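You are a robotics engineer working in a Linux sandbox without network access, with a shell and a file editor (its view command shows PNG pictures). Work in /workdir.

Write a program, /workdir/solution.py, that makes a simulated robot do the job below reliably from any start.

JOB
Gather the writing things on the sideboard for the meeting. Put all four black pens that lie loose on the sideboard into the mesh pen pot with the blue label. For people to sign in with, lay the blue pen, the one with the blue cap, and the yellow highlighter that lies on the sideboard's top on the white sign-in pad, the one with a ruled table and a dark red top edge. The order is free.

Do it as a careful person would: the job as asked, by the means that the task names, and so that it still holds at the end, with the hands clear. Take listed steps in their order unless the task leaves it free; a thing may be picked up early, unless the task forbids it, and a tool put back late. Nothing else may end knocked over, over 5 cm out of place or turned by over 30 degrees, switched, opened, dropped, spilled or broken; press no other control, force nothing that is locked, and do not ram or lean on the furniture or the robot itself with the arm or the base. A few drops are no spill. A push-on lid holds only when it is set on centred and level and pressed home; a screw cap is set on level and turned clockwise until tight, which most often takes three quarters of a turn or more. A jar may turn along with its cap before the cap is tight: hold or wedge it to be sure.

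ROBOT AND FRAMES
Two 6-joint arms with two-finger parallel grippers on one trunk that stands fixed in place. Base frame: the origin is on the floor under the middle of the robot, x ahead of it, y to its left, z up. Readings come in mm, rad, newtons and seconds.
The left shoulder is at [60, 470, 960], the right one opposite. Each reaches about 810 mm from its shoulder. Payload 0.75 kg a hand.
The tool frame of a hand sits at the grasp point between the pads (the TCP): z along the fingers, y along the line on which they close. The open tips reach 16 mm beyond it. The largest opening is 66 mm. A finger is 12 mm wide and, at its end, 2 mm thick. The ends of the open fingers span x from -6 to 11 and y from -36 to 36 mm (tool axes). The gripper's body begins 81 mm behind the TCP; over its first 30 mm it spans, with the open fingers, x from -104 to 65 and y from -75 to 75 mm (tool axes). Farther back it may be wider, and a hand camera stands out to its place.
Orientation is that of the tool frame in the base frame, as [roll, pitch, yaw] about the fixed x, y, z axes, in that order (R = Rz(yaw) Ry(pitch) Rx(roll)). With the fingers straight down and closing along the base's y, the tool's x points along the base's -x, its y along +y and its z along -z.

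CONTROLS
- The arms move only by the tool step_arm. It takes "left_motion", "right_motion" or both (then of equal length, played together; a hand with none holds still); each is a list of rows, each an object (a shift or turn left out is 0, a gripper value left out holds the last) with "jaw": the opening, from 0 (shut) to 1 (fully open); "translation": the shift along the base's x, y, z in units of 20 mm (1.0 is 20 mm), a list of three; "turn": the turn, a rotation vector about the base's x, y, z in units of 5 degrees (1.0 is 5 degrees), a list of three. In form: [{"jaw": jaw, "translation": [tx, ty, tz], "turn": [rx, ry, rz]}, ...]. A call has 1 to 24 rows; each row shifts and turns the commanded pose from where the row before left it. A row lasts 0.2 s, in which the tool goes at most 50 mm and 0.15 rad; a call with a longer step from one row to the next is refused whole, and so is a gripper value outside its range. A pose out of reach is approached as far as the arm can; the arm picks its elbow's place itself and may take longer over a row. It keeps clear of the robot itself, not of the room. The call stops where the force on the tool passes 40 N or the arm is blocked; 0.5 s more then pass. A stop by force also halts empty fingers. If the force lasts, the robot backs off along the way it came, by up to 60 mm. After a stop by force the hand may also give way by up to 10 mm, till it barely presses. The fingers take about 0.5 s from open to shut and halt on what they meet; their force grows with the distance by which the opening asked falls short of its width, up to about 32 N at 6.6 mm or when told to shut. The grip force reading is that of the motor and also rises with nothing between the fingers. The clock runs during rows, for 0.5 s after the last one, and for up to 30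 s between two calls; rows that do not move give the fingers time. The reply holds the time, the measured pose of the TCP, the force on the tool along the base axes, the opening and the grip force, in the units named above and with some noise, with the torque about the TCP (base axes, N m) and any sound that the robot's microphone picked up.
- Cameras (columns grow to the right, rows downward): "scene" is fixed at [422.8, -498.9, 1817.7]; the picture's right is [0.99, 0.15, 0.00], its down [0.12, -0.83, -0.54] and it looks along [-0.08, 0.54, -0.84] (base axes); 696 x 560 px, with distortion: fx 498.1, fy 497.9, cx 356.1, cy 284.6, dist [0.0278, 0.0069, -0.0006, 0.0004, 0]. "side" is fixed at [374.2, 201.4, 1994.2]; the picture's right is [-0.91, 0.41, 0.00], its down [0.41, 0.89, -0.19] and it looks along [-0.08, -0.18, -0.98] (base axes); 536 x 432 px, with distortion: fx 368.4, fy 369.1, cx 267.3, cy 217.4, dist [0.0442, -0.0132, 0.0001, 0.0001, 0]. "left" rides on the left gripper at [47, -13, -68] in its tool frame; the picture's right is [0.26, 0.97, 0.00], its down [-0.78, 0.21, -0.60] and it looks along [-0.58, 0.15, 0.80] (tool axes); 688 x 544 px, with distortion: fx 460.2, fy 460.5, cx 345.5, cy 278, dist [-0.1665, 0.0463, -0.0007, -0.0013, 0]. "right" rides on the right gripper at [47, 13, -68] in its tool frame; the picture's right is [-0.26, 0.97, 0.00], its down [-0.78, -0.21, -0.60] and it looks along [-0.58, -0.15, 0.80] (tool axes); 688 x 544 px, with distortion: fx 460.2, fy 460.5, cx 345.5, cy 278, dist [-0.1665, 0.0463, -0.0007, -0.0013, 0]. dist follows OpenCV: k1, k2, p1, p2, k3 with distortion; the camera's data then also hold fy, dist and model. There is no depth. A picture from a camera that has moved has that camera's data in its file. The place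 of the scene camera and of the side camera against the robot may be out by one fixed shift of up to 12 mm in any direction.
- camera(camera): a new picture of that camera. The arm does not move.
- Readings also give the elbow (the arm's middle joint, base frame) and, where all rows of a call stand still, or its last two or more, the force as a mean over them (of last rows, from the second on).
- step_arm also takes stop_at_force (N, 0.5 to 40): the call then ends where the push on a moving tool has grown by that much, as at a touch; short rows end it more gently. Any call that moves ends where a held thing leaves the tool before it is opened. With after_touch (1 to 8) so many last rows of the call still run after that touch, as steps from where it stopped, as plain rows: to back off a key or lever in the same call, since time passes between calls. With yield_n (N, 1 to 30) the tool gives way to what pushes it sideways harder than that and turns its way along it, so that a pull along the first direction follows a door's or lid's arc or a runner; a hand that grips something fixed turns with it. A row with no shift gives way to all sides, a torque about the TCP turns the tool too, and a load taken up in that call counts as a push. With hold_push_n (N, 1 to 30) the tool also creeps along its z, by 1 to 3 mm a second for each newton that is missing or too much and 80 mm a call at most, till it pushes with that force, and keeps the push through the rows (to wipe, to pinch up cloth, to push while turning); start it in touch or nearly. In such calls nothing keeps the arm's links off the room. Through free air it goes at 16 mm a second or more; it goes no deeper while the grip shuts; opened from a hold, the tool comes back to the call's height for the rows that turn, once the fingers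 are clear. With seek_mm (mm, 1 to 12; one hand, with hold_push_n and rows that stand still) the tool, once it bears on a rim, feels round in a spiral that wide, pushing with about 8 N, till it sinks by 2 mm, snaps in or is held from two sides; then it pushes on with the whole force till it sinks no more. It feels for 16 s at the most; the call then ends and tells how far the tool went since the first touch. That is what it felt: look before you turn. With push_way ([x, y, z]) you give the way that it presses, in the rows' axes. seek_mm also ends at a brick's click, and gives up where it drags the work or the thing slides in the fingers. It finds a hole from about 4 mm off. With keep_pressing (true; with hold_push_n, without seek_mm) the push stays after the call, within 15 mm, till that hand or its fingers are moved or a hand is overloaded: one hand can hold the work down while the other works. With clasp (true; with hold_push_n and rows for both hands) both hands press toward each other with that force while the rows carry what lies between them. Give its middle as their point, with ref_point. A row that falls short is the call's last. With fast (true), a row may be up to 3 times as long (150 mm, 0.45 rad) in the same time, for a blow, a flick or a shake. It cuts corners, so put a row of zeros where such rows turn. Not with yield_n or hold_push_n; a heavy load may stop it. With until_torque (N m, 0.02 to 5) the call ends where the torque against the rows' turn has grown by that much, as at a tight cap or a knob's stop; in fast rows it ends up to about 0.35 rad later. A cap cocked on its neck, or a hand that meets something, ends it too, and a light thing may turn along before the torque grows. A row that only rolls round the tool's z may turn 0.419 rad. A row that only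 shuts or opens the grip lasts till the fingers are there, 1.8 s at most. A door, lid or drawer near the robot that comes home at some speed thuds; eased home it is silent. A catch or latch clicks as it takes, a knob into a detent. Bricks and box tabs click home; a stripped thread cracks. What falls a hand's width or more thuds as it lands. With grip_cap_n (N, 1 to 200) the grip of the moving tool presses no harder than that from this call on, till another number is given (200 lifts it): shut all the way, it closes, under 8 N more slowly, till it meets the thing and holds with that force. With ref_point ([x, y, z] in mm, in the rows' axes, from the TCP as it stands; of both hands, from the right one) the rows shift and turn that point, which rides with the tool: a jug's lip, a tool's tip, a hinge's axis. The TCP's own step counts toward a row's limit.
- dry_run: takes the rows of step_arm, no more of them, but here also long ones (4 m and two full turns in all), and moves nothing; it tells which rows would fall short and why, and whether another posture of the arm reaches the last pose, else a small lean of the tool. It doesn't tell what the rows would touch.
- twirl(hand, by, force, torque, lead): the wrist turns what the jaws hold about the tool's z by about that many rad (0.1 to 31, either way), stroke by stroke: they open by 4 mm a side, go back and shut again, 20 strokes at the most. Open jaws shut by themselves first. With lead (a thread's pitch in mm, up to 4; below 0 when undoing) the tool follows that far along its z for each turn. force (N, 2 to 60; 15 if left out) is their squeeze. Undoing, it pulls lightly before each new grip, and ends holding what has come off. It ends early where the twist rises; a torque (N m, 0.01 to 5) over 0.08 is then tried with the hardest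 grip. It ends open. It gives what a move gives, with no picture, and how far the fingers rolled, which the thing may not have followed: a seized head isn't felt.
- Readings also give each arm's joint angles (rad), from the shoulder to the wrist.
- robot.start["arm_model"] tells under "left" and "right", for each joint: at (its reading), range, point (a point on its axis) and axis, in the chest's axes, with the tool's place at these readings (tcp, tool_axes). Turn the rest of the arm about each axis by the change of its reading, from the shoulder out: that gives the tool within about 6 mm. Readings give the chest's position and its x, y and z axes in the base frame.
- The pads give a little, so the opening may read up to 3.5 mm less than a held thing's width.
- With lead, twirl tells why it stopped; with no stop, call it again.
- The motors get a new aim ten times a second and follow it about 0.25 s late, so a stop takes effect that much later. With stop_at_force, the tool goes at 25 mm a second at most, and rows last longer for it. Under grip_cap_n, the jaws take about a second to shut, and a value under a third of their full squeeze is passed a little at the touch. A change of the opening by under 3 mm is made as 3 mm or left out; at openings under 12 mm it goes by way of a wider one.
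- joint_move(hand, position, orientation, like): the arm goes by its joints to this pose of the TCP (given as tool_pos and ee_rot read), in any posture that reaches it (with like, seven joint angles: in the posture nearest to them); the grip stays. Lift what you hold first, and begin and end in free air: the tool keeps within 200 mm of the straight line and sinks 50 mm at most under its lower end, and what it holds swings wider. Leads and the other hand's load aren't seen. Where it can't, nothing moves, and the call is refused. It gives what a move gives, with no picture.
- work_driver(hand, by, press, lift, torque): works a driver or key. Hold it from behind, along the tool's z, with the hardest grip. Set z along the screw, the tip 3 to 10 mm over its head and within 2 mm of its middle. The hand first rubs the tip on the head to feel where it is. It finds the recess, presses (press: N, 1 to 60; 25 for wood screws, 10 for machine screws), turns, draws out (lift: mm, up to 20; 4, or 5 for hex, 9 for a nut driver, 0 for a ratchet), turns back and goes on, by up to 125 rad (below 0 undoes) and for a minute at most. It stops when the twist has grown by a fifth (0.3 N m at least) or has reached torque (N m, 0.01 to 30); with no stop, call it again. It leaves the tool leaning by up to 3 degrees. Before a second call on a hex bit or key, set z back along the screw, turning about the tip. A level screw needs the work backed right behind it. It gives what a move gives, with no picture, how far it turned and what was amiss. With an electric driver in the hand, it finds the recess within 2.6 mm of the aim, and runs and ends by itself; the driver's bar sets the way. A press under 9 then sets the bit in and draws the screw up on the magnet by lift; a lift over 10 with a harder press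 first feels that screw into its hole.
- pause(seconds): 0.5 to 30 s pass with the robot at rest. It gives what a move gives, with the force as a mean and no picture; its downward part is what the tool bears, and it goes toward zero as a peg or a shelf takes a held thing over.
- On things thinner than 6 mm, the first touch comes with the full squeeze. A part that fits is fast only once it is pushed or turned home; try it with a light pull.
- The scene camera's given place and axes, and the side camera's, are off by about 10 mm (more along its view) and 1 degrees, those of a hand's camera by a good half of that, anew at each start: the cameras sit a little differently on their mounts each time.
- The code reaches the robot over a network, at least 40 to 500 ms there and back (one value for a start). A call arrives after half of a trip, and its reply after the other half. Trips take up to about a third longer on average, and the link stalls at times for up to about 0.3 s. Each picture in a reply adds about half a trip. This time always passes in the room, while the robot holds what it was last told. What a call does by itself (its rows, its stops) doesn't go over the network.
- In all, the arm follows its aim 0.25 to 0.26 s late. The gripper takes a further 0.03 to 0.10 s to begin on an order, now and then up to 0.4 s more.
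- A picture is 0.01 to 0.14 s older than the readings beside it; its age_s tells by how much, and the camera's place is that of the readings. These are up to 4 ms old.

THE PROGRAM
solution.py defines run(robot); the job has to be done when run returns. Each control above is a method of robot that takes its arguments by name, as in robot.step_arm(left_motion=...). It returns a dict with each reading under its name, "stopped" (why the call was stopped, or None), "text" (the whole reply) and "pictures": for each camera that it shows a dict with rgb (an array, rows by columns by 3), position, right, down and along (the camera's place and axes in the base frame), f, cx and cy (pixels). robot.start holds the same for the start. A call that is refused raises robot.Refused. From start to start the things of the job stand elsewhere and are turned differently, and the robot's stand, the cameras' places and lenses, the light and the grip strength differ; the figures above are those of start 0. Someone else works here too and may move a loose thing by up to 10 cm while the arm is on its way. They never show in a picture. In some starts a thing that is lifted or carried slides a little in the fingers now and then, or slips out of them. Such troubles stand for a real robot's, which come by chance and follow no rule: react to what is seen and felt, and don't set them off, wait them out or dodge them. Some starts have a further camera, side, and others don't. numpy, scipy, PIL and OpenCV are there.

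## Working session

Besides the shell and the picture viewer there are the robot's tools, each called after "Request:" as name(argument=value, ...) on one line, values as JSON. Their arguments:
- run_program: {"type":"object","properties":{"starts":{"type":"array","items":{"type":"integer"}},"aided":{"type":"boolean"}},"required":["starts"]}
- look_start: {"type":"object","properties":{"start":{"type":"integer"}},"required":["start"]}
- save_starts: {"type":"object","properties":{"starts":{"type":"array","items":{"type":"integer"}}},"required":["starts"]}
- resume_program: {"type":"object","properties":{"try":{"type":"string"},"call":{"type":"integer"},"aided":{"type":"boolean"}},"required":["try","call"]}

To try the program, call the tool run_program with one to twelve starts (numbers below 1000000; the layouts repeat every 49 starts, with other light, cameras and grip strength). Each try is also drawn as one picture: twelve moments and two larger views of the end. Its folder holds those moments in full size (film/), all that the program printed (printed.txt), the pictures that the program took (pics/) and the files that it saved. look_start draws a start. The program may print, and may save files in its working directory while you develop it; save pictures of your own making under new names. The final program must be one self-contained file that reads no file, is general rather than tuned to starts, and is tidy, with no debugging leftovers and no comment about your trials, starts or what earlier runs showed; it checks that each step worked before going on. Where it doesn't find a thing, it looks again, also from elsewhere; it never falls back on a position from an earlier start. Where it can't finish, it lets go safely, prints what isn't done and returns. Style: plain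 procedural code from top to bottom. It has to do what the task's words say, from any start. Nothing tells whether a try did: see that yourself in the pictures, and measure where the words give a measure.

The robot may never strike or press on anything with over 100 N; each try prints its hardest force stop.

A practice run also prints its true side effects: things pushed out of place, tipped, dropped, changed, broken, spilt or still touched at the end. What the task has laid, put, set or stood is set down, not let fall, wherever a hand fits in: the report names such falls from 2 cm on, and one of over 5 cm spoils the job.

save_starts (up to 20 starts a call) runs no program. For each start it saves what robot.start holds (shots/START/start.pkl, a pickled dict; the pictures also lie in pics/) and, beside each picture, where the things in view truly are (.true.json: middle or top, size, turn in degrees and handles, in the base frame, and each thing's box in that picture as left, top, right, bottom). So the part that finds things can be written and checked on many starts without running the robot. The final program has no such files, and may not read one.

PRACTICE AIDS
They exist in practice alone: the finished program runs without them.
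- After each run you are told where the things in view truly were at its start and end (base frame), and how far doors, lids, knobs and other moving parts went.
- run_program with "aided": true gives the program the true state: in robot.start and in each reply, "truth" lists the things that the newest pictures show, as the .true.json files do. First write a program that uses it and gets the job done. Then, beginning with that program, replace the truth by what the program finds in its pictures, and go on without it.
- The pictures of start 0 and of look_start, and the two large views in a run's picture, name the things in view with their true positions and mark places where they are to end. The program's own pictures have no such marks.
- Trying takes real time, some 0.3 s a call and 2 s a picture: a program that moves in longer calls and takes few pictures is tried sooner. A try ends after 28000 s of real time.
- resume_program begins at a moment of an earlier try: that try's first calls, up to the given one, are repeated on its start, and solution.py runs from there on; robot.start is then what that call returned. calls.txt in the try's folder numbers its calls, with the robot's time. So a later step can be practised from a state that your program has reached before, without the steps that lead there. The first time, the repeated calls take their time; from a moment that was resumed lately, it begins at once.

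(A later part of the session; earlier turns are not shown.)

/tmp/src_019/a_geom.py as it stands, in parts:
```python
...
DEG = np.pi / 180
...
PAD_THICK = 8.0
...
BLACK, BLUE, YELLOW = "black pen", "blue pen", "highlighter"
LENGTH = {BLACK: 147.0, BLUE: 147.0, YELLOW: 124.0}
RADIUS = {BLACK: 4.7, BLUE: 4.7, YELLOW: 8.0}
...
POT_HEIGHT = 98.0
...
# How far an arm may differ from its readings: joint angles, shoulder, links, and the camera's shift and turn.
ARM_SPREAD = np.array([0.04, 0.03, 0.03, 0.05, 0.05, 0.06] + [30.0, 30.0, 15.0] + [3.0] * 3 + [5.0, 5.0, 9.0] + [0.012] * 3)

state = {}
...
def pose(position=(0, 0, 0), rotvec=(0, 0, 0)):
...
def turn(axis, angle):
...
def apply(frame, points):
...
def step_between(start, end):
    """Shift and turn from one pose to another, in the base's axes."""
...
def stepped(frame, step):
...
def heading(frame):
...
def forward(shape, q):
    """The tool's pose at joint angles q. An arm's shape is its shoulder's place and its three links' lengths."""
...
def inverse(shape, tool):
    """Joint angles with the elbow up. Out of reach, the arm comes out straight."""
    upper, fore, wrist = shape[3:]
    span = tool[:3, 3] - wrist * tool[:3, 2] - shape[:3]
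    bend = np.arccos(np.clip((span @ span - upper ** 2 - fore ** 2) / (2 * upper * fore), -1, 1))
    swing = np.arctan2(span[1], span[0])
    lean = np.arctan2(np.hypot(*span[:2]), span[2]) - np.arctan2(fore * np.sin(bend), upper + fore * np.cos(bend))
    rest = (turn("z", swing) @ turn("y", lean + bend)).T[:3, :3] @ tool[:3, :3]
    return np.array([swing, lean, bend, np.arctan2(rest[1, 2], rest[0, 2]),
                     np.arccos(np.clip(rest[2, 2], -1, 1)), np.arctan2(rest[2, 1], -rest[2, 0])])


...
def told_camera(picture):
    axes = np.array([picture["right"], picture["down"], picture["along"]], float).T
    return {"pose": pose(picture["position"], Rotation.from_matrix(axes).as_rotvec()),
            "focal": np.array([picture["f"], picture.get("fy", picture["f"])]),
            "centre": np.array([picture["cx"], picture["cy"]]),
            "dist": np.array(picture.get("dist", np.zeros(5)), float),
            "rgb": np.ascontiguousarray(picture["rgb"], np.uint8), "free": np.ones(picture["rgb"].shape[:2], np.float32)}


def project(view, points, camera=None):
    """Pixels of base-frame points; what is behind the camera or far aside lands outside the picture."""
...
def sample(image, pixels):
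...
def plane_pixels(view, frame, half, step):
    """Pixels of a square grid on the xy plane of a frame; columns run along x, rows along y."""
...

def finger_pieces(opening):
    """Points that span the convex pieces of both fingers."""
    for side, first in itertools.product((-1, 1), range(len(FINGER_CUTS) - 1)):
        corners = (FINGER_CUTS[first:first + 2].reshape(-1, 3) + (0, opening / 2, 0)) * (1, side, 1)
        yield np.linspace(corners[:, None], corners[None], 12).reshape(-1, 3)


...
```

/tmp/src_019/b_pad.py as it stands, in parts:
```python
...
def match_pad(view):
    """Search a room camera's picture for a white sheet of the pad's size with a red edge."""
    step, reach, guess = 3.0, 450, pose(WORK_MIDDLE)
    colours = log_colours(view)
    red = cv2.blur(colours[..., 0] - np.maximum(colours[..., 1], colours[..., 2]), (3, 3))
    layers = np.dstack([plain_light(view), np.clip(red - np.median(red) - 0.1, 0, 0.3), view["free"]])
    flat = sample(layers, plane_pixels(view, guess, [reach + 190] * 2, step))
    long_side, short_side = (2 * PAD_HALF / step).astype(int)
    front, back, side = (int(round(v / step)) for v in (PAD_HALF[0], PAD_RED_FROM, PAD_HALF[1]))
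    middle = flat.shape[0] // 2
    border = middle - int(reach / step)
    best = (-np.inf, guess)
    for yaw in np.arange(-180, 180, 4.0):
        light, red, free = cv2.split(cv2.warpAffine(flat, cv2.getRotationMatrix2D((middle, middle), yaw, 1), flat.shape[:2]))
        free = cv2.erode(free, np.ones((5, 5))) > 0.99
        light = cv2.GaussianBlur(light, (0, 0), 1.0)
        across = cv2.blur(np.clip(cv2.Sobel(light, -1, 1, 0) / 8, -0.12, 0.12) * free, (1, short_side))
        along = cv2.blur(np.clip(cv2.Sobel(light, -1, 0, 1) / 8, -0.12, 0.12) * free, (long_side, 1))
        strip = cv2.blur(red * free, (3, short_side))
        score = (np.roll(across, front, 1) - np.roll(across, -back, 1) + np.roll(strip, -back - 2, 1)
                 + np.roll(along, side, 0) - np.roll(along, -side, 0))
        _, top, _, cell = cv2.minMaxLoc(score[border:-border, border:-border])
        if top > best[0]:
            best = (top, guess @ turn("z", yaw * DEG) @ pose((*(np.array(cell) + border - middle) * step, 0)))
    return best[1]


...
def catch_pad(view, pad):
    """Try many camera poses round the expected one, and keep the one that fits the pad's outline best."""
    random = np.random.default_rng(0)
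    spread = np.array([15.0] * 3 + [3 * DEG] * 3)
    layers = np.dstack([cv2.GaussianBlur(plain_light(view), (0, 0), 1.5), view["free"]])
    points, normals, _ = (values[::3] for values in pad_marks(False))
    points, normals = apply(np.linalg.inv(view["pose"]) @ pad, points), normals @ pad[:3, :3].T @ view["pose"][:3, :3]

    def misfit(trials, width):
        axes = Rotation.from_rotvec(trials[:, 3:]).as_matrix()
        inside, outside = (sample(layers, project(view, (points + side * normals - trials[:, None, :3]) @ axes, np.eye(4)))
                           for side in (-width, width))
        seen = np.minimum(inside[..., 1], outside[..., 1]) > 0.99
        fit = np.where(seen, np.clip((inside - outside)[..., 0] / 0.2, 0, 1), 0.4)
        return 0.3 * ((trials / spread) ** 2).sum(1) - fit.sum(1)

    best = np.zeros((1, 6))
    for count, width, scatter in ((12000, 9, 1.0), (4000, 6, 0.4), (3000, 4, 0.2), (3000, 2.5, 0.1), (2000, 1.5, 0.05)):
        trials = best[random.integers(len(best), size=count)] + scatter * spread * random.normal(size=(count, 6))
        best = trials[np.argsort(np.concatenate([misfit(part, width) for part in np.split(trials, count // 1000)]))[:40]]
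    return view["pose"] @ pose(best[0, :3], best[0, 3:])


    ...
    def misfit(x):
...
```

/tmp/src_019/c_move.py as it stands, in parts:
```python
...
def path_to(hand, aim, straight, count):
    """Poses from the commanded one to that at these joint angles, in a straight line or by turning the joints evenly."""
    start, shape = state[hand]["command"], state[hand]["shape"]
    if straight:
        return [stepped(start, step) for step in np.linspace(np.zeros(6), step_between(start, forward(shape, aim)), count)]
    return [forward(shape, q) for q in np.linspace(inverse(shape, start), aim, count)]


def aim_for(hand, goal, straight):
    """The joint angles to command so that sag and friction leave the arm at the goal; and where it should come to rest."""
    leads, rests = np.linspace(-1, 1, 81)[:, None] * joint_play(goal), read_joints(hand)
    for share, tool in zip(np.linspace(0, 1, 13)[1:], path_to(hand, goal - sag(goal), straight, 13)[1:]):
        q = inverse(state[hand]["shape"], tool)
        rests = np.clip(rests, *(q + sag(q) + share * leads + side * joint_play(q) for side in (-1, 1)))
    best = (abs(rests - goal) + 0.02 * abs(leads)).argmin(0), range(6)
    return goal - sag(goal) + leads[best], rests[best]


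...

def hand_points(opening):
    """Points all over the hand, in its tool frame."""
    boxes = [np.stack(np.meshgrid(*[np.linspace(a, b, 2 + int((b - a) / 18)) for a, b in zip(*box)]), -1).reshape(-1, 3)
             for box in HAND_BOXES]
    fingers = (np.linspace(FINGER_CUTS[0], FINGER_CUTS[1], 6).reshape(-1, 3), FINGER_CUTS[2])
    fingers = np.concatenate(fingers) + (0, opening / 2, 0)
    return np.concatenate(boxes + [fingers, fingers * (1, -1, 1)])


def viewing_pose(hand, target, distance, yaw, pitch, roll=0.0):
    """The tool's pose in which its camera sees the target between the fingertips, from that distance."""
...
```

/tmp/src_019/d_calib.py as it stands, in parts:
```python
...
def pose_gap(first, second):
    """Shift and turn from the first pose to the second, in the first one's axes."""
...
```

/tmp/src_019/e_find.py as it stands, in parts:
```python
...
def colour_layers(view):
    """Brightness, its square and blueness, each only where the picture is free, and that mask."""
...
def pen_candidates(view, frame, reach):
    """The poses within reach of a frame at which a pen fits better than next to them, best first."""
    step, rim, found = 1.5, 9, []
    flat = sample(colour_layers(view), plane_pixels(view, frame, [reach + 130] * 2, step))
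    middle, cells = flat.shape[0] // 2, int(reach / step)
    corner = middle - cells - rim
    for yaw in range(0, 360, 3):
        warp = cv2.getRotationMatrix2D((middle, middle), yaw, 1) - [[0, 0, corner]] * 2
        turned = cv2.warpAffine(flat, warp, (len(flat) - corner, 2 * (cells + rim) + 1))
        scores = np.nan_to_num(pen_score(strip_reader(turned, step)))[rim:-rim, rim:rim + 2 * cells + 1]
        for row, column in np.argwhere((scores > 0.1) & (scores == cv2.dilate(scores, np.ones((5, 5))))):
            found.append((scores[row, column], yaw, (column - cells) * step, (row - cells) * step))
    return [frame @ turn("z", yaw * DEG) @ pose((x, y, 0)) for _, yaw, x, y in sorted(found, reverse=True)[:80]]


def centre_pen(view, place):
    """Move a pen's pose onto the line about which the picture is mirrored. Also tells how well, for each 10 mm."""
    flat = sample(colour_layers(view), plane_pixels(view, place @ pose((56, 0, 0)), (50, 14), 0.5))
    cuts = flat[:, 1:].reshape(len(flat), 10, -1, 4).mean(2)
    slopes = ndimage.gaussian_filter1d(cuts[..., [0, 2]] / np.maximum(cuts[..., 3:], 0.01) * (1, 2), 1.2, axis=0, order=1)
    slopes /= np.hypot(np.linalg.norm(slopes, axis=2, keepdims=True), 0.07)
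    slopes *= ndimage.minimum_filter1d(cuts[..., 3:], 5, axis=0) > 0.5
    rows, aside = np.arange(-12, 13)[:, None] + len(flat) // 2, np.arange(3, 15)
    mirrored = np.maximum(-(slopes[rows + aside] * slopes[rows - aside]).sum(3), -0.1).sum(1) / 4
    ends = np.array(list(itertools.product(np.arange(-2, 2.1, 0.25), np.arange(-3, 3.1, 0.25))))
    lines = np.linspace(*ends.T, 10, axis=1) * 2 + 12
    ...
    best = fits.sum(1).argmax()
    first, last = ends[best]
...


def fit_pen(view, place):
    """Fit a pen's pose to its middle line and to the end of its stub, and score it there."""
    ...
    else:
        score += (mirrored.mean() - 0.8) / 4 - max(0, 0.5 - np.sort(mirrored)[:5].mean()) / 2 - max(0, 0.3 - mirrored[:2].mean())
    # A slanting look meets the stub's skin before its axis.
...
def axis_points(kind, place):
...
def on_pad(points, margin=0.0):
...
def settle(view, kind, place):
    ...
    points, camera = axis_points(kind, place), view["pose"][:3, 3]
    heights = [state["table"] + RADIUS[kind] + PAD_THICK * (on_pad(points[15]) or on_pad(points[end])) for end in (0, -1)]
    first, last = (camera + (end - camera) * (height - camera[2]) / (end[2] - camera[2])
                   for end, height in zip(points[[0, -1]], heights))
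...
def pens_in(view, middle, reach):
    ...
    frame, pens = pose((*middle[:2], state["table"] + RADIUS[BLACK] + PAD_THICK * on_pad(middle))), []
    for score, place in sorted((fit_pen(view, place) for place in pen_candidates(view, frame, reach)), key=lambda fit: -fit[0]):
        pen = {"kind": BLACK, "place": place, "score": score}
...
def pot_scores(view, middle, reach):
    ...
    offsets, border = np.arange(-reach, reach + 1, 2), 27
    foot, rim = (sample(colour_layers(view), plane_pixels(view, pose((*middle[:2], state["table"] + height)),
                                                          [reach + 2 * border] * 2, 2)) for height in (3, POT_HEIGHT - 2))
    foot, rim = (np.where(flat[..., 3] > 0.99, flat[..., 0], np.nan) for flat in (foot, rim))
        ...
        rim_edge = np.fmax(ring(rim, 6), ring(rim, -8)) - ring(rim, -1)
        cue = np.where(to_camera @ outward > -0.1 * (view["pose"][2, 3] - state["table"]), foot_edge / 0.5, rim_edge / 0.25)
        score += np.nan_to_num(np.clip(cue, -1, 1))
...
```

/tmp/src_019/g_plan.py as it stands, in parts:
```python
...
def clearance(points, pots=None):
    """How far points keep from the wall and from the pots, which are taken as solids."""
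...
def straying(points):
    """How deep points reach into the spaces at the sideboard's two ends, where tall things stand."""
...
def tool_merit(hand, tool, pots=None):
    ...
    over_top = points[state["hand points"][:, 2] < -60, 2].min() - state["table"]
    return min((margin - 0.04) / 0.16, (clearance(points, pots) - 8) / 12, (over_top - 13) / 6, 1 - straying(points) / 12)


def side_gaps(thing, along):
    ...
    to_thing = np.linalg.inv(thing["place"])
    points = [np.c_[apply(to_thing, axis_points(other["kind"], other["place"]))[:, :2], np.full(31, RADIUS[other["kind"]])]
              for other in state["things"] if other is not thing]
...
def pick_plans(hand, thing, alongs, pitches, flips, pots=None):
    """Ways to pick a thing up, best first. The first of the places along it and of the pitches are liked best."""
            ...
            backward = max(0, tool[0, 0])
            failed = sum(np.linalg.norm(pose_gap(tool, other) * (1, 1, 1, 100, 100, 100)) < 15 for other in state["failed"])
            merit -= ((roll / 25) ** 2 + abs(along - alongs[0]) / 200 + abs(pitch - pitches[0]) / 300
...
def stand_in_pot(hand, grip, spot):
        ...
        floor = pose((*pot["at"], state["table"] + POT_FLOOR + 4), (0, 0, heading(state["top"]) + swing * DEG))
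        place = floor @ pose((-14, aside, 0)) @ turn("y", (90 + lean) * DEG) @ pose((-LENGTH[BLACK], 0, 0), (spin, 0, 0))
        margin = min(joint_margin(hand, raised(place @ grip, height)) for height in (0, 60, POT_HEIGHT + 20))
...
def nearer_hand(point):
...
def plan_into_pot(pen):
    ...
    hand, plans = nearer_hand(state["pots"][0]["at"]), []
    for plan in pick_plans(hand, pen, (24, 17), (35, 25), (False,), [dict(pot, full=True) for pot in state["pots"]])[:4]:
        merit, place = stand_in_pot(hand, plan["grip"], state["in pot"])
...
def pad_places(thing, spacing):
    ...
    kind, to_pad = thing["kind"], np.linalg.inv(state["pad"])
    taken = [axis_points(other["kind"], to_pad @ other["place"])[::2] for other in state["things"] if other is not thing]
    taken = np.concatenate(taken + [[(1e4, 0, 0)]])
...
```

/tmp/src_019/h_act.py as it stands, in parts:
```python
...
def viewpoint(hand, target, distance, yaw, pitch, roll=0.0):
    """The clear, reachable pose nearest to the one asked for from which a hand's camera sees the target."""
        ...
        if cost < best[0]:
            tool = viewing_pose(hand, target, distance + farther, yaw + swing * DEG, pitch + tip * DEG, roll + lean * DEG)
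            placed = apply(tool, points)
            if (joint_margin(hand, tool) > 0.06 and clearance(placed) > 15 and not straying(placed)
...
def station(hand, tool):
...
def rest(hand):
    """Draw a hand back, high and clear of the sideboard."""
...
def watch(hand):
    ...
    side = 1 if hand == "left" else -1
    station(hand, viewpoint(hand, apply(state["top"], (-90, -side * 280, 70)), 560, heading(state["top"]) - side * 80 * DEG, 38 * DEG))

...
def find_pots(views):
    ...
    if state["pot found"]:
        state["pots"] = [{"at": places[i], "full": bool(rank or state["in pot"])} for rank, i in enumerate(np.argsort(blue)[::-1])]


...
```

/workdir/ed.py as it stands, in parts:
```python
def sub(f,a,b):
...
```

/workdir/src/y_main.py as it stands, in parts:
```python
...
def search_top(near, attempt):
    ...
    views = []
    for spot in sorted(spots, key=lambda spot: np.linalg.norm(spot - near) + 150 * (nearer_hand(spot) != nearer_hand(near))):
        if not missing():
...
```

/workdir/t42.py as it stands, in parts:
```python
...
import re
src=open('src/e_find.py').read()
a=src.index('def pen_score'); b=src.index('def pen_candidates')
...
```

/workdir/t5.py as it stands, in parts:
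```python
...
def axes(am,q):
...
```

```bash
cd /workdir && python - <<'E'
from ed import *
sub('a_geom.py','''ARM_SPREAD = np.array([0.04, 0.03, 0.03, 0.05, 0.05, 0.06] + [30.0, 30.0, 15.0] + [3.0] * 3 + [5.0, 5.0, 9.0] + [0.012] * 3)''',
'''ARM_SPREAD = np.array([0.04, 0.03, 0.03, 0.05, 0.05, 0.06] + [30.0, 30.0, 15.0] + [3.0] * 3
                      + [5.0, 5.0, 9.0] + [0.012] * 3)''')
sub('a_geom.py','''            "rgb": np.ascontiguousarray(picture["rgb"], np.uint8), "free": np.ones''','''            "rgb": np.ascontiguousarray(picture["rgb"], np.uint8),
            "free": np.ones''')
sub('a_geom.py','''    rest = (turn("z", swing) @ turn("y", lean + bend)).T[:3, :3] @ tool[:3, :3]
    return np.array([swing, lean, bend, np.arctan2(rest[1, 2], rest[0, 2]),
                     np.arccos(np.clip(rest[2, 2], -1, 1)), np.arctan2(rest[2, 1], -rest[2, 0])])''',
'''    axes = (turn("z", swing) @ turn("y", lean + bend)).T[:3, :3] @ tool[:3, :3]
    return np.array([swing, lean, bend, np.arctan2(axes[1, 2], axes[0, 2]),
                     np.arccos(np.clip(axes[2, 2], -1, 1)), np.arctan2(axes[2, 1], -axes[2, 0])])''')
sub('a_geom.py','def finger_pieces(opening):','def finger_pieces(width):')
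sub('a_geom.py','+ (0, opening / 2, 0))','+ (0, width / 2, 0))')
sub('c_move.py','def hand_points(opening):','def hand_points(width):')
sub('c_move.py','+ (0, opening / 2, 0)','+ (0, width / 2, 0)')
sub('b_pad.py','''        light, red, free = cv2.split(cv2.warpAffine(flat, cv2.getRotationMatrix2D((middle, middle), yaw, 1), flat.shape[:2]))''',
'''        warp = cv2.getRotationMatrix2D((middle, middle), yaw, 1)
        light, red, free = cv2.split(cv2.warpAffine(flat, warp, flat.shape[:2]))''')
sub('b_pad.py','''        inside, outside = (sample(layers, project(view, (points + side * normals - trials[:, None, :3]) @ axes, np.eye(4)))
                           for side in (-width, width))''','''        lines = ((points + side * normals - trials[:, None, :3]) @ axes for side in (-width, width))
        inside, outside = (sample(layers, project(view, line, np.eye(4))) for line in lines)''')
sub('b_pad.py','''        best = trials[np.argsort(np.concatenate([misfit(part, width) for part in np.split(trials, count // 1000)]))[:40]]''',
'''        misfits = np.concatenate([misfit(part, width) for part in np.split(trials, count // 1000)])
        best = trials[np.argsort(misfits)[:40]]''')
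sub('c_move.py','''"""Poses from the commanded one to that at these joint angles, in a straight line or by turning the joints evenly."""''',
'''"""Poses from the commanded one to that at these joint angles, in a straight line or by even joint turns."""''')
sub('c_move.py','''        return [stepped(start, step) for step in np.linspace(np.zeros(6), step_between(start, forward(shape, aim)), count)]''',
'''        whole = step_between(start, forward(shape, aim))
        return [stepped(start, step) for step in np.linspace(np.zeros(6), whole, count)]''')
sub('c_move.py','''"""The joint angles to command so that sag and friction leave the arm at the goal; and where it should come to rest."""''',
'''"""The joint angles to command so that sag and friction leave the arm at the goal; and where it should stop."""''')
sub('e_find.py','''    slopes = ndimage.gaussian_filter1d(cuts[..., [0, 2]] / np.maximum(cuts[..., 3:], 0.01) * (1, 2), 1.2, axis=0, order=1)''',
'''    colours = cuts[..., [0, 2]] / np.maximum(cuts[..., 3:], 0.01) * (1, 2)
    slopes = ndimage.gaussian_filter1d(colours, 1.2, axis=0, order=1)''')
sub('e_find.py','''        score += (mirrored.mean() - 0.8) / 4 - max(0, 0.5 - np.sort(mirrored)[:5].mean()) / 2 - max(0, 0.3 - mirrored[:2].mean())''',
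'''        score += ((mirrored.mean() - 0.8) / 4 - max(0, 0.5 - np.sort(mirrored)[:5].mean()) / 2
                  - max(0, 0.3 - mirrored[:2].mean()))''')
sub('e_find.py','''    heights = [state["table"] + RADIUS[kind] + PAD_THICK * (on_pad(points[15]) or on_pad(points[end])) for end in (0, -1)]''',
'''    heights = [state["table"] + RADIUS[kind] + PAD_THICK * (on_pad(points[15]) or on_pad(points[end]))
               for end in (0, -1)]''')
sub('e_find.py','''    for score, place in sorted((fit_pen(view, place) for place in pen_candidates(view, frame, reach)), key=lambda fit: -fit[0]):''',
'''    fits = [fit_pen(view, place) for place in pen_candidates(view, frame, reach)]
    for score, place in sorted(fits, key=lambda fit: -fit[0]):''')
sub('e_find.py','''    foot, rim = (sample(colour_layers(view), plane_pixels(view, pose((*middle[:2], state["table"] + height)),
                                                          [reach + 2 * border] * 2, 2)) for height in (3, POT_HEIGHT - 2))''',
'''    planes = (pose((*middle[:2], state["table"] + height)) for height in (3, POT_HEIGHT - 2))
    foot, rim = (sample(colour_layers(view), plane_pixels(view, at, [reach + 2 * border] * 2, 2)) for at in planes)''')
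sub('e_find.py','''        cue = np.where(to_camera @ outward > -0.1 * (view["pose"][2, 3] - state["table"]), foot_edge / 0.5, rim_edge / 0.25)''',
'''        near_side = to_camera @ outward > -0.1 * (view["pose"][2, 3] - state["table"])
        cue = np.where(near_side, foot_edge / 0.5, rim_edge / 0.25)''')
sub('g_plan.py','''    return min((margin - 0.04) / 0.16, (clearance(points, pots) - 8) / 12, (over_top - 13) / 6, 1 - straying(points) / 12)''',
'''    return min((margin - 0.04) / 0.16, (clearance(points, pots) - 8) / 12, (over_top - 13) / 6,
               1 - straying(points) / 12)''')
sub('g_plan.py','''    points = [np.c_[apply(to_thing, axis_points(other["kind"], other["place"]))[:, :2], np.full(31, RADIUS[other["kind"]])]''',
'''    points = [np.c_[axis_points(other["kind"], to_thing @ other["place"])[:, :2], np.full(31, RADIUS[other["kind"]])]''')
sub('g_plan.py','''            failed = sum(np.linalg.norm(pose_gap(tool, other) * (1, 1, 1, 100, 100, 100)) < 15 for other in state["failed"])''',
'''            failed = sum(np.linalg.norm(pose_gap(tool, other) * np.repeat((1, 100), 3)) < 15
                         for other in state["failed"])''')
sub('g_plan.py','''        place = floor @ pose((-14, aside, 0)) @ turn("y", (90 + lean) * DEG) @ pose((-LENGTH[BLACK], 0, 0), (spin, 0, 0))''',
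'''        place = floor @ pose((-14, aside, 0), (0, (90 + lean) * DEG, 0)) @ pose((-LENGTH[BLACK], 0, 0), (spin, 0, 0))''')
sub('g_plan.py','''    for plan in pick_plans(hand, pen, (24, 17), (35, 25), (False,), [dict(pot, full=True) for pot in state["pots"]])[:4]:''',
'''    pots = [dict(pot, full=True) for pot in state["pots"]]
    for plan in pick_plans(hand, pen, (24, 17), (35, 25), (False,), pots)[:4]:''')
sub('g_plan.py','''    taken = [axis_points(other["kind"], to_pad @ other["place"])[::2] for other in state["things"] if other is not thing]''',
'''    taken = [axis_points(each["kind"], to_pad @ each["place"])[::2] for each in state["things"] if each is not thing]''')
sub('h_act.py','''            tool = viewing_pose(hand, target, distance + farther, yaw + swing * DEG, pitch + tip * DEG, roll + lean * DEG)''',
'''            tool = viewing_pose(hand, target, distance + farther,
                                yaw + swing * DEG, pitch + tip * DEG, roll + lean * DEG)''')
sub('h_act.py','''    station(hand, viewpoint(hand, apply(state["top"], (-90, -side * 280, 70)), 560, heading(state["top"]) - side * 80 * DEG, 38 * DEG))''',
'''    target = apply(state["top"], (-90, -side * 280, 70))
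    station(hand, viewpoint(hand, target, 560, heading(state["top"]) - side * 80 * DEG, 38 * DEG))''')
sub('h_act.py','''        state["pots"] = [{"at": places[i], "full": bool(rank or state["in pot"])} for rank, i in enumerate(np.argsort(blue)[::-1])]''',
'''        state["pots"] = [{"at": places[i], "full": bool(rank or state["in pot"])}
                         for rank, i in enumerate(np.argsort(blue)[::-1])]''')
sub('y_main.py','''    for spot in sorted(spots, key=lambda spot: np.linalg.norm(spot - near) + 150 * (nearer_hand(spot) != nearer_hand(near))):''',
'''    for spot in sorted(spots, key=lambda at: np.linalg.norm(at - near) + 150 * (nearer_hand(at) != nearer_hand(near))):''')
E
./final.sh; awk 'length>120{print FILENAME": "FNR": "length}' src/[a-y]_*.py
python t67.py 3 16 21 > /tmp/new.txt; mv src /tmp/src_new; cp -r /tmp/src_019 src; python t67.py 3 16 21 > /tmp/old.txt; rm -r src; mv /tmp/src_new src; cat /tmp/old.txt /tmp/new.txt; python t72.py 016_start10 019_start132
```

```text
3 [560. -71.] [-106. -323.] raa0.6(70,0,8,-7) rao0.9 rao0.8 rao1.0 rao0.6 lga0.5(62,0,38,7) rua0.7(70,180,45,0)  4
16 [ 510. -121.] [-110. -277.] raa0.7(70,0,0,0) raa0.6(86,0,0,-7) raa0.3(70,180,8,0) raa0.3(70,180,8,7) rao1.0 rao1.0 rao1.0 rao0.9 lga0.6(66,0,45,0) rua0.7(70,180,15,0)  13
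21 [510. -21.] [-107. -321.] raa0.6(70,0,8,-7) rao0.9 rao0.8 rao1.0 rao0.6 lga0.8(62,0,30,0) lua0.6(70,180,38,0)  4
3 [560. -71.] [-106. -323.] raa0.6(70,0,8,-7) rao0.9 rao0.8 rao1.0 rao0.6 lga0.5(62,0,38,7) rua0.7(70,180,45,0)  4
16 [ 510. -121.] [-110. -277.] raa0.7(70,0,0,0) raa0.6(86,0,0,-7) raa0.3(70,180,8,0) raa0.3(70,180,8,7) rao1.0 rao1.0 rao1.0 rao0.9 lga0.6(66,0,45,0) rua0.7(70,180,15,0)  13
21 [510. -21.] [-107. -321.] raa0.6(70,0,8,-7) rao0.9 rao0.8 rao1.0 rao0.6 lga0.8(62,0,30,0) lua0.6(70,180,38,0)  4
016_start10 45 15 max err [2.2 1.6 0.2] room [1] moved 50 cpu 5.8
019_start132 25 16 max err [3.3 2.5 0.5] room [0] moved 8 cpu 4.3
```

Request:
run_program(starts=[40,41,42,43,44])

```text
start 40: the program ran to its end; ended at 396 s after 213 calls; force stops 0; side effects: none; picture: runs/020_start40/film.png
truly, at the start (base frame, mm): gel pen middle [480.0, -226.0, 905.0], turned 88.0 degrees; blue-labelled pen pot middle [418.0, -347.0, 949.0], turned 90.0 degrees; gel pen middle [469.0, -211.0, 905.0], turned 90.0 degrees; gel pen middle [449.0, -187.0, 905.0], turned 90.0 degrees; gel pen middle [463.0, -175.0, 905.0], turned 91.0 degrees; gel pen middle [397.0, 97.0, 905.0], turned -90.0 degrees; sign-in pad middle [510.0, -21.0, 904.0], turned -90.0 degrees; highlighter middle [391.0, 397.0, 908.0], turned -90.0 degrees; highlighter cap middle [343.0, 397.0, 909.0], turned -90.0 degrees; start key middle [512.0, 601.0, 919.0], slid to -0.0 (shut 0.0, open 2.0); pen cap middle [511.0, -187.0, 906.0], turned 90.0 degrees; second key middle [512.0, 620.0, 919.0], slid to -0.0 (shut 0.0, open 2.0); guest sign middle [577.0, -351.0, 1029.0], turned -90.0 degrees; pen cap middle [614.0, -150.0, 1015.0], turned -92.0 degrees; pen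 cap middle [525.0, -174.0, 906.0], turned 91.0 degrees; minute key middle [512.0, 639.0, 919.0], slid to -0.0 (shut 0.0, open 2.0)
truly, at the end (base frame, mm): gel pen middle [428.0, -356.0, 969.0], turned -82.0 degrees; blue-labelled pen pot middle [418.0, -347.0, 949.0], turned 90.0 degrees; gel pen middle [415.0, -367.0, 972.0], turned -159.0 degrees; gel pen middle [429.0, -372.0, 977.0], turned -103.0 degrees; gel pen middle [437.0, -350.0, 972.0], turned -105.0 degrees; gel pen middle [492.0, 27.0, 913.0], turned -105.0 degrees; sign-in pad middle [510.0, -20.0, 904.0], turned -90.0 degrees; highlighter middle [488.0, -12.0, 916.0], turned -105.0 degrees; pen cap middle [406.0, -358.0, 921.0], turned -103.0 degrees; pen cap middle [393.0, -340.0, 921.0], turned -159.0 degrees; pen cap middle [400.0, -330.0, 920.0], turned -82.0 degrees; pen cap middle [411.0, -325.0, 921.0], turned -105.0 degrees; printed paper slip middle [417.0, -508.0, 881.0], its own corners [[400.0, -483.0, 880.0], [400.0, -533.0, 880.0], [434.0, -533.0, 880.0], [434.0, -483.0, 880.0]], 100% lying open; guest sign middle [577.0, -351.0, 1029.0], turned -90.0 degrees; chair sign middle [577.0, -351.0, 1014.0], turned -90.0 degrees; big pump bottle middle [557.0, -602.0, 1160.0], turned -90.0 degrees
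truly, parts that move: start key slides from 0 (shut) to 2 (open) mm: -0 at the start, -0 to -0 on the way, -0 at the end; second key slides from 0 (shut) to 2 (open) mm: -0 at the start, -0 to -0 on the way, -0 at the end; minute key slides from 0 (shut) to 2 (open) mm: -0 at the start, -0 to -0 on the way, -0 at the end; water pump slides from 0 (shut) to 28 (open) mm: -0 at the start, -0 to -0 on the way, -0 at the end; left drawer slides from 0 (shut) to 230 (open) mm: 36 at the start, 36 to 36 on the way, 36 at the end; middle drawer slides from 0 (shut) to 230 (open) mm: 0 at the start, 0 to 0 on the way, 0 at the end
The job is done.

start 41: the program ran to its end; ended at 392 s after 230 calls; force stops 0; side effects: none; picture: runs/020_start41/film.png
truly, at the start (base frame, mm): gel pen middle [530.0, -276.0, 905.0], turned 88.0 degrees; blue-labelled pen pot middle [464.0, -374.0, 949.0], turned 101.0 degrees; gel pen middle [519.0, -261.0, 905.0], turned 90.0 degrees; gel pen middle [499.0, -237.0, 905.0], turned 90.0 degrees; gel pen middle [513.0, -225.0, 905.0], turned 91.0 degrees; gel pen middle [447.0, 47.0, 905.0], turned -90.0 degrees; sign-in pad middle [560.0, -71.0, 904.0], turned -90.0 degrees; highlighter middle [441.0, 347.0, 908.0], turned -90.0 degrees; highlighter cap middle [393.0, 347.0, 909.0], turned -90.0 degrees; start key middle [562.0, 551.0, 919.0], slid to -0.0 (shut 0.0, open 2.0); second key middle [562.0, 570.0, 919.0], slid to -0.0 (shut 0.0, open 2.0); minute key middle [562.0, 588.0, 919.0], slid to -0.0 (shut 0.0, open 2.0); digital timer middle [570.0, 570.0, 909.0], turned -90.0 degrees; pen cap middle [561.0, -237.0, 906.0], turned 90.0 degrees; left drawer middle [493.0, 534.0, 788.0], slid to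 36.0 (shut 0.0, open 230.0); pen cap middle [384.0, 47.0, 906.0], turned -90.0 degrees
truly, at the end (base frame, mm): gel pen middle [480.0, -396.0, 978.0], turned -60.0 degrees; blue-labelled pen pot middle [464.0, -374.0, 949.0], turned 101.0 degrees; gel pen middle [477.0, -379.0, 969.0], turned -60.0 degrees; gel pen middle [466.0, -395.0, 972.0], turned -97.0 degrees; gel pen middle [485.0, -373.0, 973.0], turned -92.0 degrees; gel pen middle [568.0, -103.0, 913.0], turned -90.0 degrees; sign-in pad middle [561.0, -69.0, 904.0], turned -90.0 degrees; highlighter middle [516.0, -38.0, 916.0], turned -120.0 degrees; pen cap middle [437.0, -376.0, 921.0], turned -97.0 degrees; pen cap middle [445.0, -359.0, 920.0], turned -60.0 degrees; pen cap middle [457.0, -385.0, 921.0], turned -60.0 degrees; pen cap middle [457.0, -353.0, 921.0], turned -92.0 degrees; printed paper slip middle [467.0, -558.0, 881.0], its own corners [[450.0, -533.0, 880.0], [450.0, -583.0, 880.0], [484.0, -583.0, 880.0], [484.0, -533.0, 880.0]], 100% lying open; guest sign middle [627.0, -401.0, 1029.0], turned -90.0 degrees; chair sign middle [627.0, -401.0, 1014.0], turned -90.0 degrees; observer sign middle [627.0, -401.0, 998.0], turned -90.0 degrees
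truly, parts that move: start key slides from 0 (shut) to 2 (open) mm: -0 at the start, -0 to -0 on the way, -0 at the end; second key slides from 0 (shut) to 2 (open) mm: -0 at the start, -0 to -0 on the way, -0 at the end; minute key slides from 0 (shut) to 2 (open) mm: -0 at the start, -0 to -0 on the way, -0 at the end; left drawer slides from 0 (shut) to 230 (open) mm: 36 at the start, 36 to 36 on the way, 36 at the end; middle drawer slides from 0 (shut) to 230 (open) mm: 0 at the start, 0 to 0 on the way, 0 at the end
The job is done.

start 42: the program ran to its end; ended at 401 s after 230 calls; force stops 0; side effects: none; picture: runs/020_start42/film.png
truly, at the start (base frame, mm): gel pen middle [480.0, -326.0, 905.0], turned 88.0 degrees; blue-labelled pen pot middle [398.0, -411.0, 949.0], turned -23.0 degrees; gel pen middle [469.0, -311.0, 905.0], turned 90.0 degrees; gel pen middle [449.0, -287.0, 905.0], turned 90.0 degrees; gel pen middle [463.0, -275.0, 905.0], turned 91.0 degrees; gel pen middle [397.0, -3.0, 905.0], turned -90.0 degrees; sign-in pad middle [510.0, -121.0, 904.0], turned -90.0 degrees; highlighter middle [391.0, 297.0, 908.0], turned -90.0 degrees; highlighter cap middle [343.0, 297.0, 909.0], turned -90.0 degrees; start key middle [512.0, 501.0, 919.0], slid to -0.0 (shut 0.0, open 2.0); second key middle [512.0, 520.0, 919.0], slid to -0.0 (shut 0.0, open 2.0); minute key middle [512.0, 538.0, 919.0], slid to -0.0 (shut 0.0, open 2.0); digital timer middle [520.0, 520.0, 909.0], turned -90.0 degrees; pen cap middle [511.0, -287.0, 906.0], turned 90.0 degrees; guest sign middle [577.0, -451.0, 1029.0], turned -90.0 degrees; chair sign middle [577.0, -451.0, 1014.0], turned -90.0 degrees
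truly, at the end (base frame, mm): gel pen middle [409.0, -436.0, 975.0], turned -41.0 degrees; blue-labelled pen pot middle [398.0, -411.0, 949.0], turned -23.0 degrees; gel pen middle [411.0, -415.0, 970.0], turned -58.0 degrees; gel pen middle [398.0, -431.0, 974.0], turned -138.0 degrees; gel pen middle [421.0, -409.0, 974.0], turned -102.0 degrees; gel pen middle [515.0, -183.0, 913.0], turned -90.0 degrees; sign-in pad middle [510.0, -122.0, 904.0], turned -90.0 degrees; highlighter middle [488.0, -99.0, 916.0], turned -134.0 degrees; pen cap middle [371.0, -412.0, 921.0], turned -138.0 degrees; pen cap middle [379.0, -433.0, 921.0], turned -41.0 degrees; pen cap middle [379.0, -395.0, 920.0], turned -58.0 degrees; pen cap middle [395.0, -391.0, 921.0], turned -102.0 degrees; guest sign middle [577.0, -451.0, 1029.0], turned -90.0 degrees; chair sign middle [577.0, -451.0, 1014.0], turned -90.0 degrees; observer sign middle [577.0, -451.0, 998.0], turned -90.0 degrees; staff sign middle [577.0, -451.0, 983.0], turned -90.0 degrees
truly, parts that move: start key slides from 0 (shut) to 2 (open) mm: -0 at the start, -0 to -0 on the way, -0 at the end; second key slides from 0 (shut) to 2 (open) mm: -0 at the start, -0 to -0 on the way, -0 at the end; minute key slides from 0 (shut) to 2 (open) mm: -0 at the start, -0 to -0 on the way, -0 at the end; left drawer slides from 0 (shut) to 230 (open) mm: 36 at the start, 36 to 36 on the way, 36 at the end; middle drawer slides from 0 (shut) to 230 (open) mm: 0 at the start, 0 to 0 on the way, 0 at the end
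The job is done.

start 43: the program ran to its end; ended at 447 s after 264 calls; force stops 0; side effects: none; picture: runs/020_start43/film.png
truly, at the start (base frame, mm): gel pen middle [530.0, -276.0, 905.0], turned 88.0 degrees; blue-labelled pen pot middle [443.0, -366.0, 949.0], turned 12.0 degrees; gel pen middle [519.0, -261.0, 905.0], turned 90.0 degrees; gel pen middle [499.0, -237.0, 905.0], turned 90.0 degrees; gel pen middle [513.0, -225.0, 905.0], turned 91.0 degrees; gel pen middle [447.0, 47.0, 905.0], turned -90.0 degrees; sign-in pad middle [560.0, -71.0, 904.0], turned -90.0 degrees; highlighter middle [441.0, 347.0, 908.0], turned -90.0 degrees; highlighter cap middle [393.0, 347.0, 909.0], turned -90.0 degrees; start key middle [562.0, 551.0, 919.0], slid to -0.0 (shut 0.0, open 2.0); second key middle [562.0, 570.0, 919.0], slid to -0.0 (shut 0.0, open 2.0); minute key middle [562.0, 589.0, 919.0], slid to -0.0 (shut 0.0, open 2.0); digital timer middle [570.0, 570.0, 909.0], turned -90.0 degrees; pen cap middle [561.0, -237.0, 906.0], turned 90.0 degrees; pen cap middle [384.0, 47.0, 906.0], turned -90.0 degrees; pen cap middle [575.0, -224.0, 906.0], turned 91.0 degrees
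truly, at the end (base frame, mm): gel pen middle [459.0, -357.0, 971.0], turned -59.0 degrees; blue-labelled pen pot middle [443.0, -366.0, 949.0], turned 12.0 degrees; gel pen middle [456.0, -367.0, 969.0], turned -119.0 degrees; gel pen middle [458.0, -384.0, 973.0], turned 39.0 degrees; gel pen middle [444.0, -388.0, 974.0], turned 117.0 degrees; gel pen middle [566.0, -127.0, 913.0], turned -90.0 degrees; sign-in pad middle [561.0, -68.0, 904.0], turned -90.0 degrees; highlighter middle [515.0, -48.0, 916.0], turned -135.0 degrees; pen cap middle [425.0, -387.0, 920.0], turned 39.0 degrees; pen cap middle [417.0, -371.0, 920.0], turned 117.0 degrees; pen cap middle [418.0, -359.0, 920.0], turned -119.0 degrees; pen cap middle [423.0, -350.0, 921.0], turned -59.0 degrees; printed paper slip middle [467.0, -558.0, 881.0], its own corners [[450.0, -533.0, 880.0], [450.0, -583.0, 880.0], [484.0, -583.0, 880.0], [484.0, -533.0, 880.0]], 100% lying open; guest sign middle [627.0, -401.0, 1029.0], turned -90.0 degrees
truly, parts that move: start key slides from 0 (shut) to 2 (open) mm: -0 at the start, -0 to -0 on the way, -0 at the end; second key slides from 0 (shut) to 2 (open) mm: -0 at the start, -0 to -0 on the way, -0 at the end; minute key slides from 0 (shut) to 2 (open) mm: -0 at the start, -0 to -0 on the way, -0 at the end; left drawer slides from 0 (shut) to 230 (open) mm: 36 at the start, 36 to 36 on the way, 36 at the end; middle drawer slides from 0 (shut) to 230 (open) mm: 0 at the start, 0 to 0 on the way, 0 at the end
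Trying again, as the black pen isn't where it was.
The job is done.

start 44: the program ran to its end; ended at 398 s after 229 calls; force stops 0; side effects: none; picture: runs/020_start44/film.png
truly, at the start (base frame, mm): gel pen middle [530.0, -276.0, 905.0], turned 88.0 degrees; blue-labelled pen pot middle [446.0, -392.0, 949.0], turned -165.0 degrees; gel pen middle [519.0, -261.0, 905.0], turned 90.0 degrees; gel pen middle [499.0, -237.0, 905.0], turned 90.0 degrees; gel pen middle [513.0, -225.0, 905.0], turned 91.0 degrees; gel pen middle [447.0, 47.0, 905.0], turned -90.0 degrees; sign-in pad middle [560.0, -71.0, 904.0], turned -90.0 degrees; highlighter middle [441.0, 347.0, 908.0], turned -90.0 degrees; highlighter cap middle [393.0, 347.0, 909.0], turned -90.0 degrees; start key middle [562.0, 551.0, 919.0], slid to -0.0 (shut 0.0, open 2.0); second key middle [562.0, 570.0, 919.0], slid to -0.0 (shut 0.0, open 2.0); minute key middle [562.0, 589.0, 919.0], slid to -0.0 (shut 0.0, open 2.0); digital timer middle [570.0, 570.0, 909.0], turned -90.0 degrees; pen cap middle [384.0, 47.0, 906.0], turned -90.0 degrees; pen cap middle [561.0, -237.0, 906.0], turned 90.0 degrees; pen cap middle [575.0, -224.0, 906.0], turned 91.0 degrees
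truly, at the end (base frame, mm): gel pen middle [459.0, -395.0, 970.0], turned 131.0 degrees; blue-labelled pen pot middle [446.0, -392.0, 949.0], turned -165.0 degrees; gel pen middle [458.0, -413.0, 973.0], turned 68.0 degrees; gel pen middle [448.0, -409.0, 974.0], turned -92.0 degrees; gel pen middle [468.0, -384.0, 973.0], turned -90.0 degrees; gel pen middle [568.0, -104.0, 913.0], turned -90.0 degrees; sign-in pad middle [561.0, -69.0, 904.0], turned -90.0 degrees; highlighter middle [514.0, -35.0, 916.0], turned -119.0 degrees; pen cap middle [419.0, -393.0, 921.0], turned -92.0 degrees; pen cap middle [426.0, -410.0, 920.0], turned 68.0 degrees; pen cap middle [424.0, -381.0, 920.0], turned 131.0 degrees; pen cap middle [438.0, -369.0, 921.0], turned -90.0 degrees; printed paper slip middle [467.0, -558.0, 881.0], its own corners [[450.0, -533.0, 880.0], [450.0, -583.0, 880.0], [484.0, -583.0, 880.0], [484.0, -533.0, 880.0]], 100% lying open; guest sign middle [627.0, -401.0, 1029.0], turned -90.0 degrees
truly, parts that move: start key slides from 0 (shut) to 2 (open) mm: -0 at the start, -0 to -0 on the way, -0 at the end; second key slides from 0 (shut) to 2 (open) mm: -0 at the start, -0 to -0 on the way, -0 at the end; minute key slides from 0 (shut) to 2 (open) mm: -0 at the start, -0 to -0 on the way, -0 at the end; left drawer slides from 0 (shut) to 230 (open) mm: 36 at the start, 36 to 36 on the way, 36 at the end; middle drawer slides from 0 (shut) to 230 (open) mm: 0 at the start, 0 to 0 on the way, 0 at the end
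The job is done.
```

View /workdir/runs/020_start43/film.png

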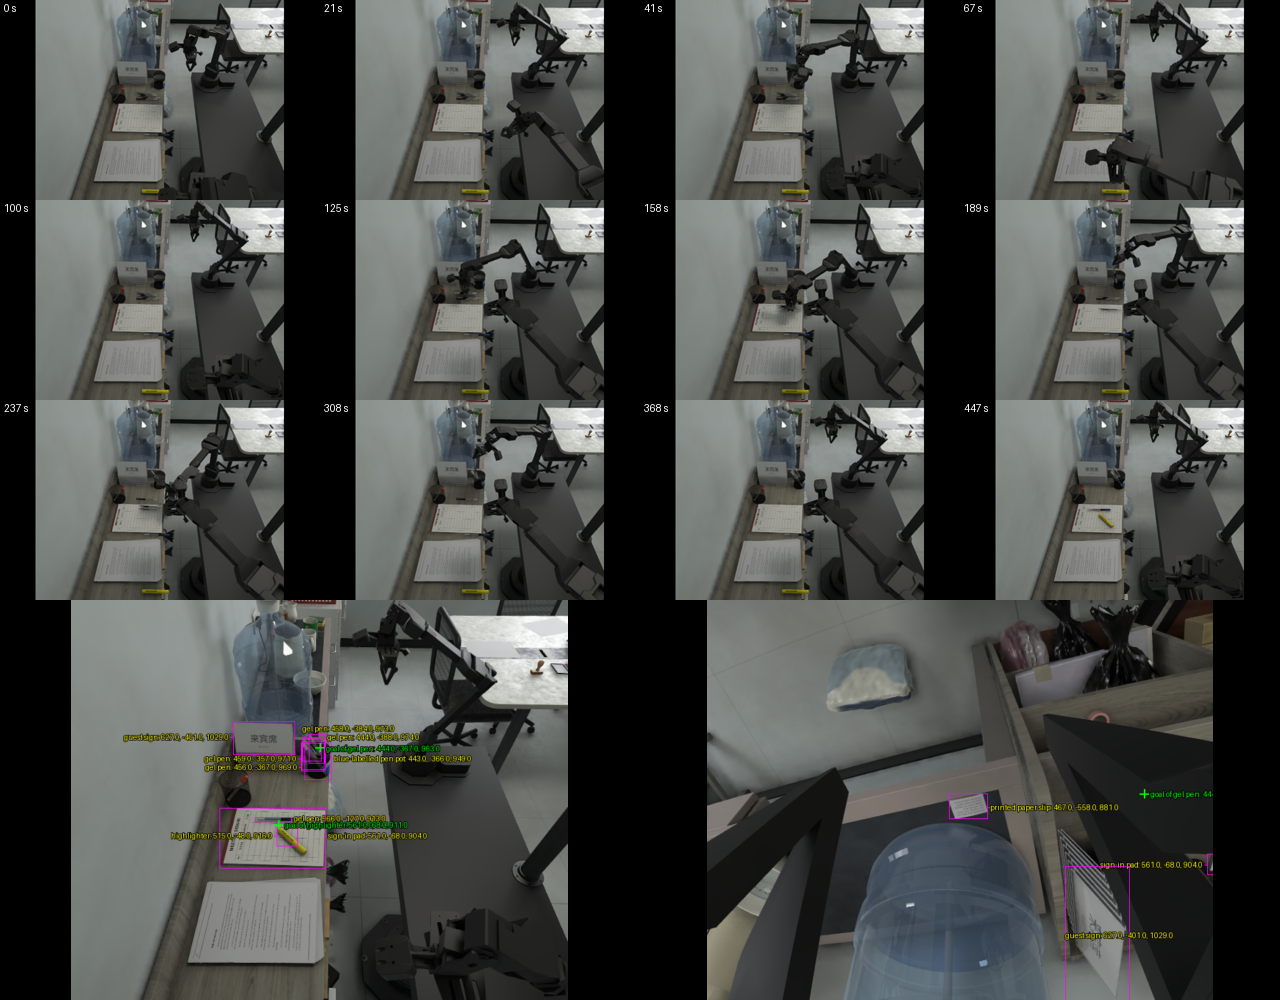

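```bash
cd /workdir; ls runs/020_start43 runs/020_start43/film; head -c 1200 runs/020_start43/calls.txt
```

```text
runs/020_start43:
calls.txt
film
film.png
pics
printed.txt
solution.py

runs/020_start43/film:
00_0s.png
01_21s.png
02_41s.png
03_67s.png
04_100s.png
05_125s.png
06_158s.png
07_189s.png
08_237s.png
09_308s.png
10_368s.png
11_447s.png
1 0.1 s camera
2 0.2 s camera
3 3.4 s step_arm
4 7.5 s step_arm
5 7.6 s camera
6 11.6 s step_arm
7 11.7 s camera
8 14.0 s step_arm
9 14.1 s camera
10 17.3 s step_arm
11 17.4 s camera
12 20.8 s step_arm
13 20.9 s camera
14 23.2 s step_arm
15 23.3 s camera
16 26.2 s step_arm
17 26.3 s camera
18 30.6 s step_arm
19 34.9 s step_arm
20 34.9 s camera
21 37.9 s step_arm
22 37.9 s camera
23 41.3 s step_arm
24 41.3 s camera
25 44.3 s step_arm
26 44.3 s camera
27 47.7 s step_arm
28 47.8 s camera
29 49.9 s step_arm
30 50.0 s camera
31 52.8 s step_arm
32 52.9 s camera
33 57.6 s step_arm
34 61.4 s step_arm
35 61.5 s camera
36 67.3 s step_arm
37 67.3 s camera
38 70.3 s step_arm
39 70.4 s camera
40 74.1 s step_arm
41 74.1 s camera
42 77.7 s step_arm
43 77.7 s camera
44 83.9 s step_arm
45 88.5 s step_arm
46 88.6 s camera
47 92.2 s step_arm
48 92.3 s camera
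49 95.5 s step_arm
50 95.6 s camera
51 100.0 s step_arm
52 102.6 s step_arm
53 102.7 s camera
54 110.5 s step_arm
55 114.3 s step_arm
56 114.4 s camera
57 115.5 s camera
58 117.0 s step_arm
59 118.4 s step_arm
60 119.6 s step_arm
61 120.6 s step_arm
62 121.8 s step_arm
63 122.9 s step_arm
64 124.9 s step_arm
65 126.0 s step_arm
66 127.6 s step_ar
```

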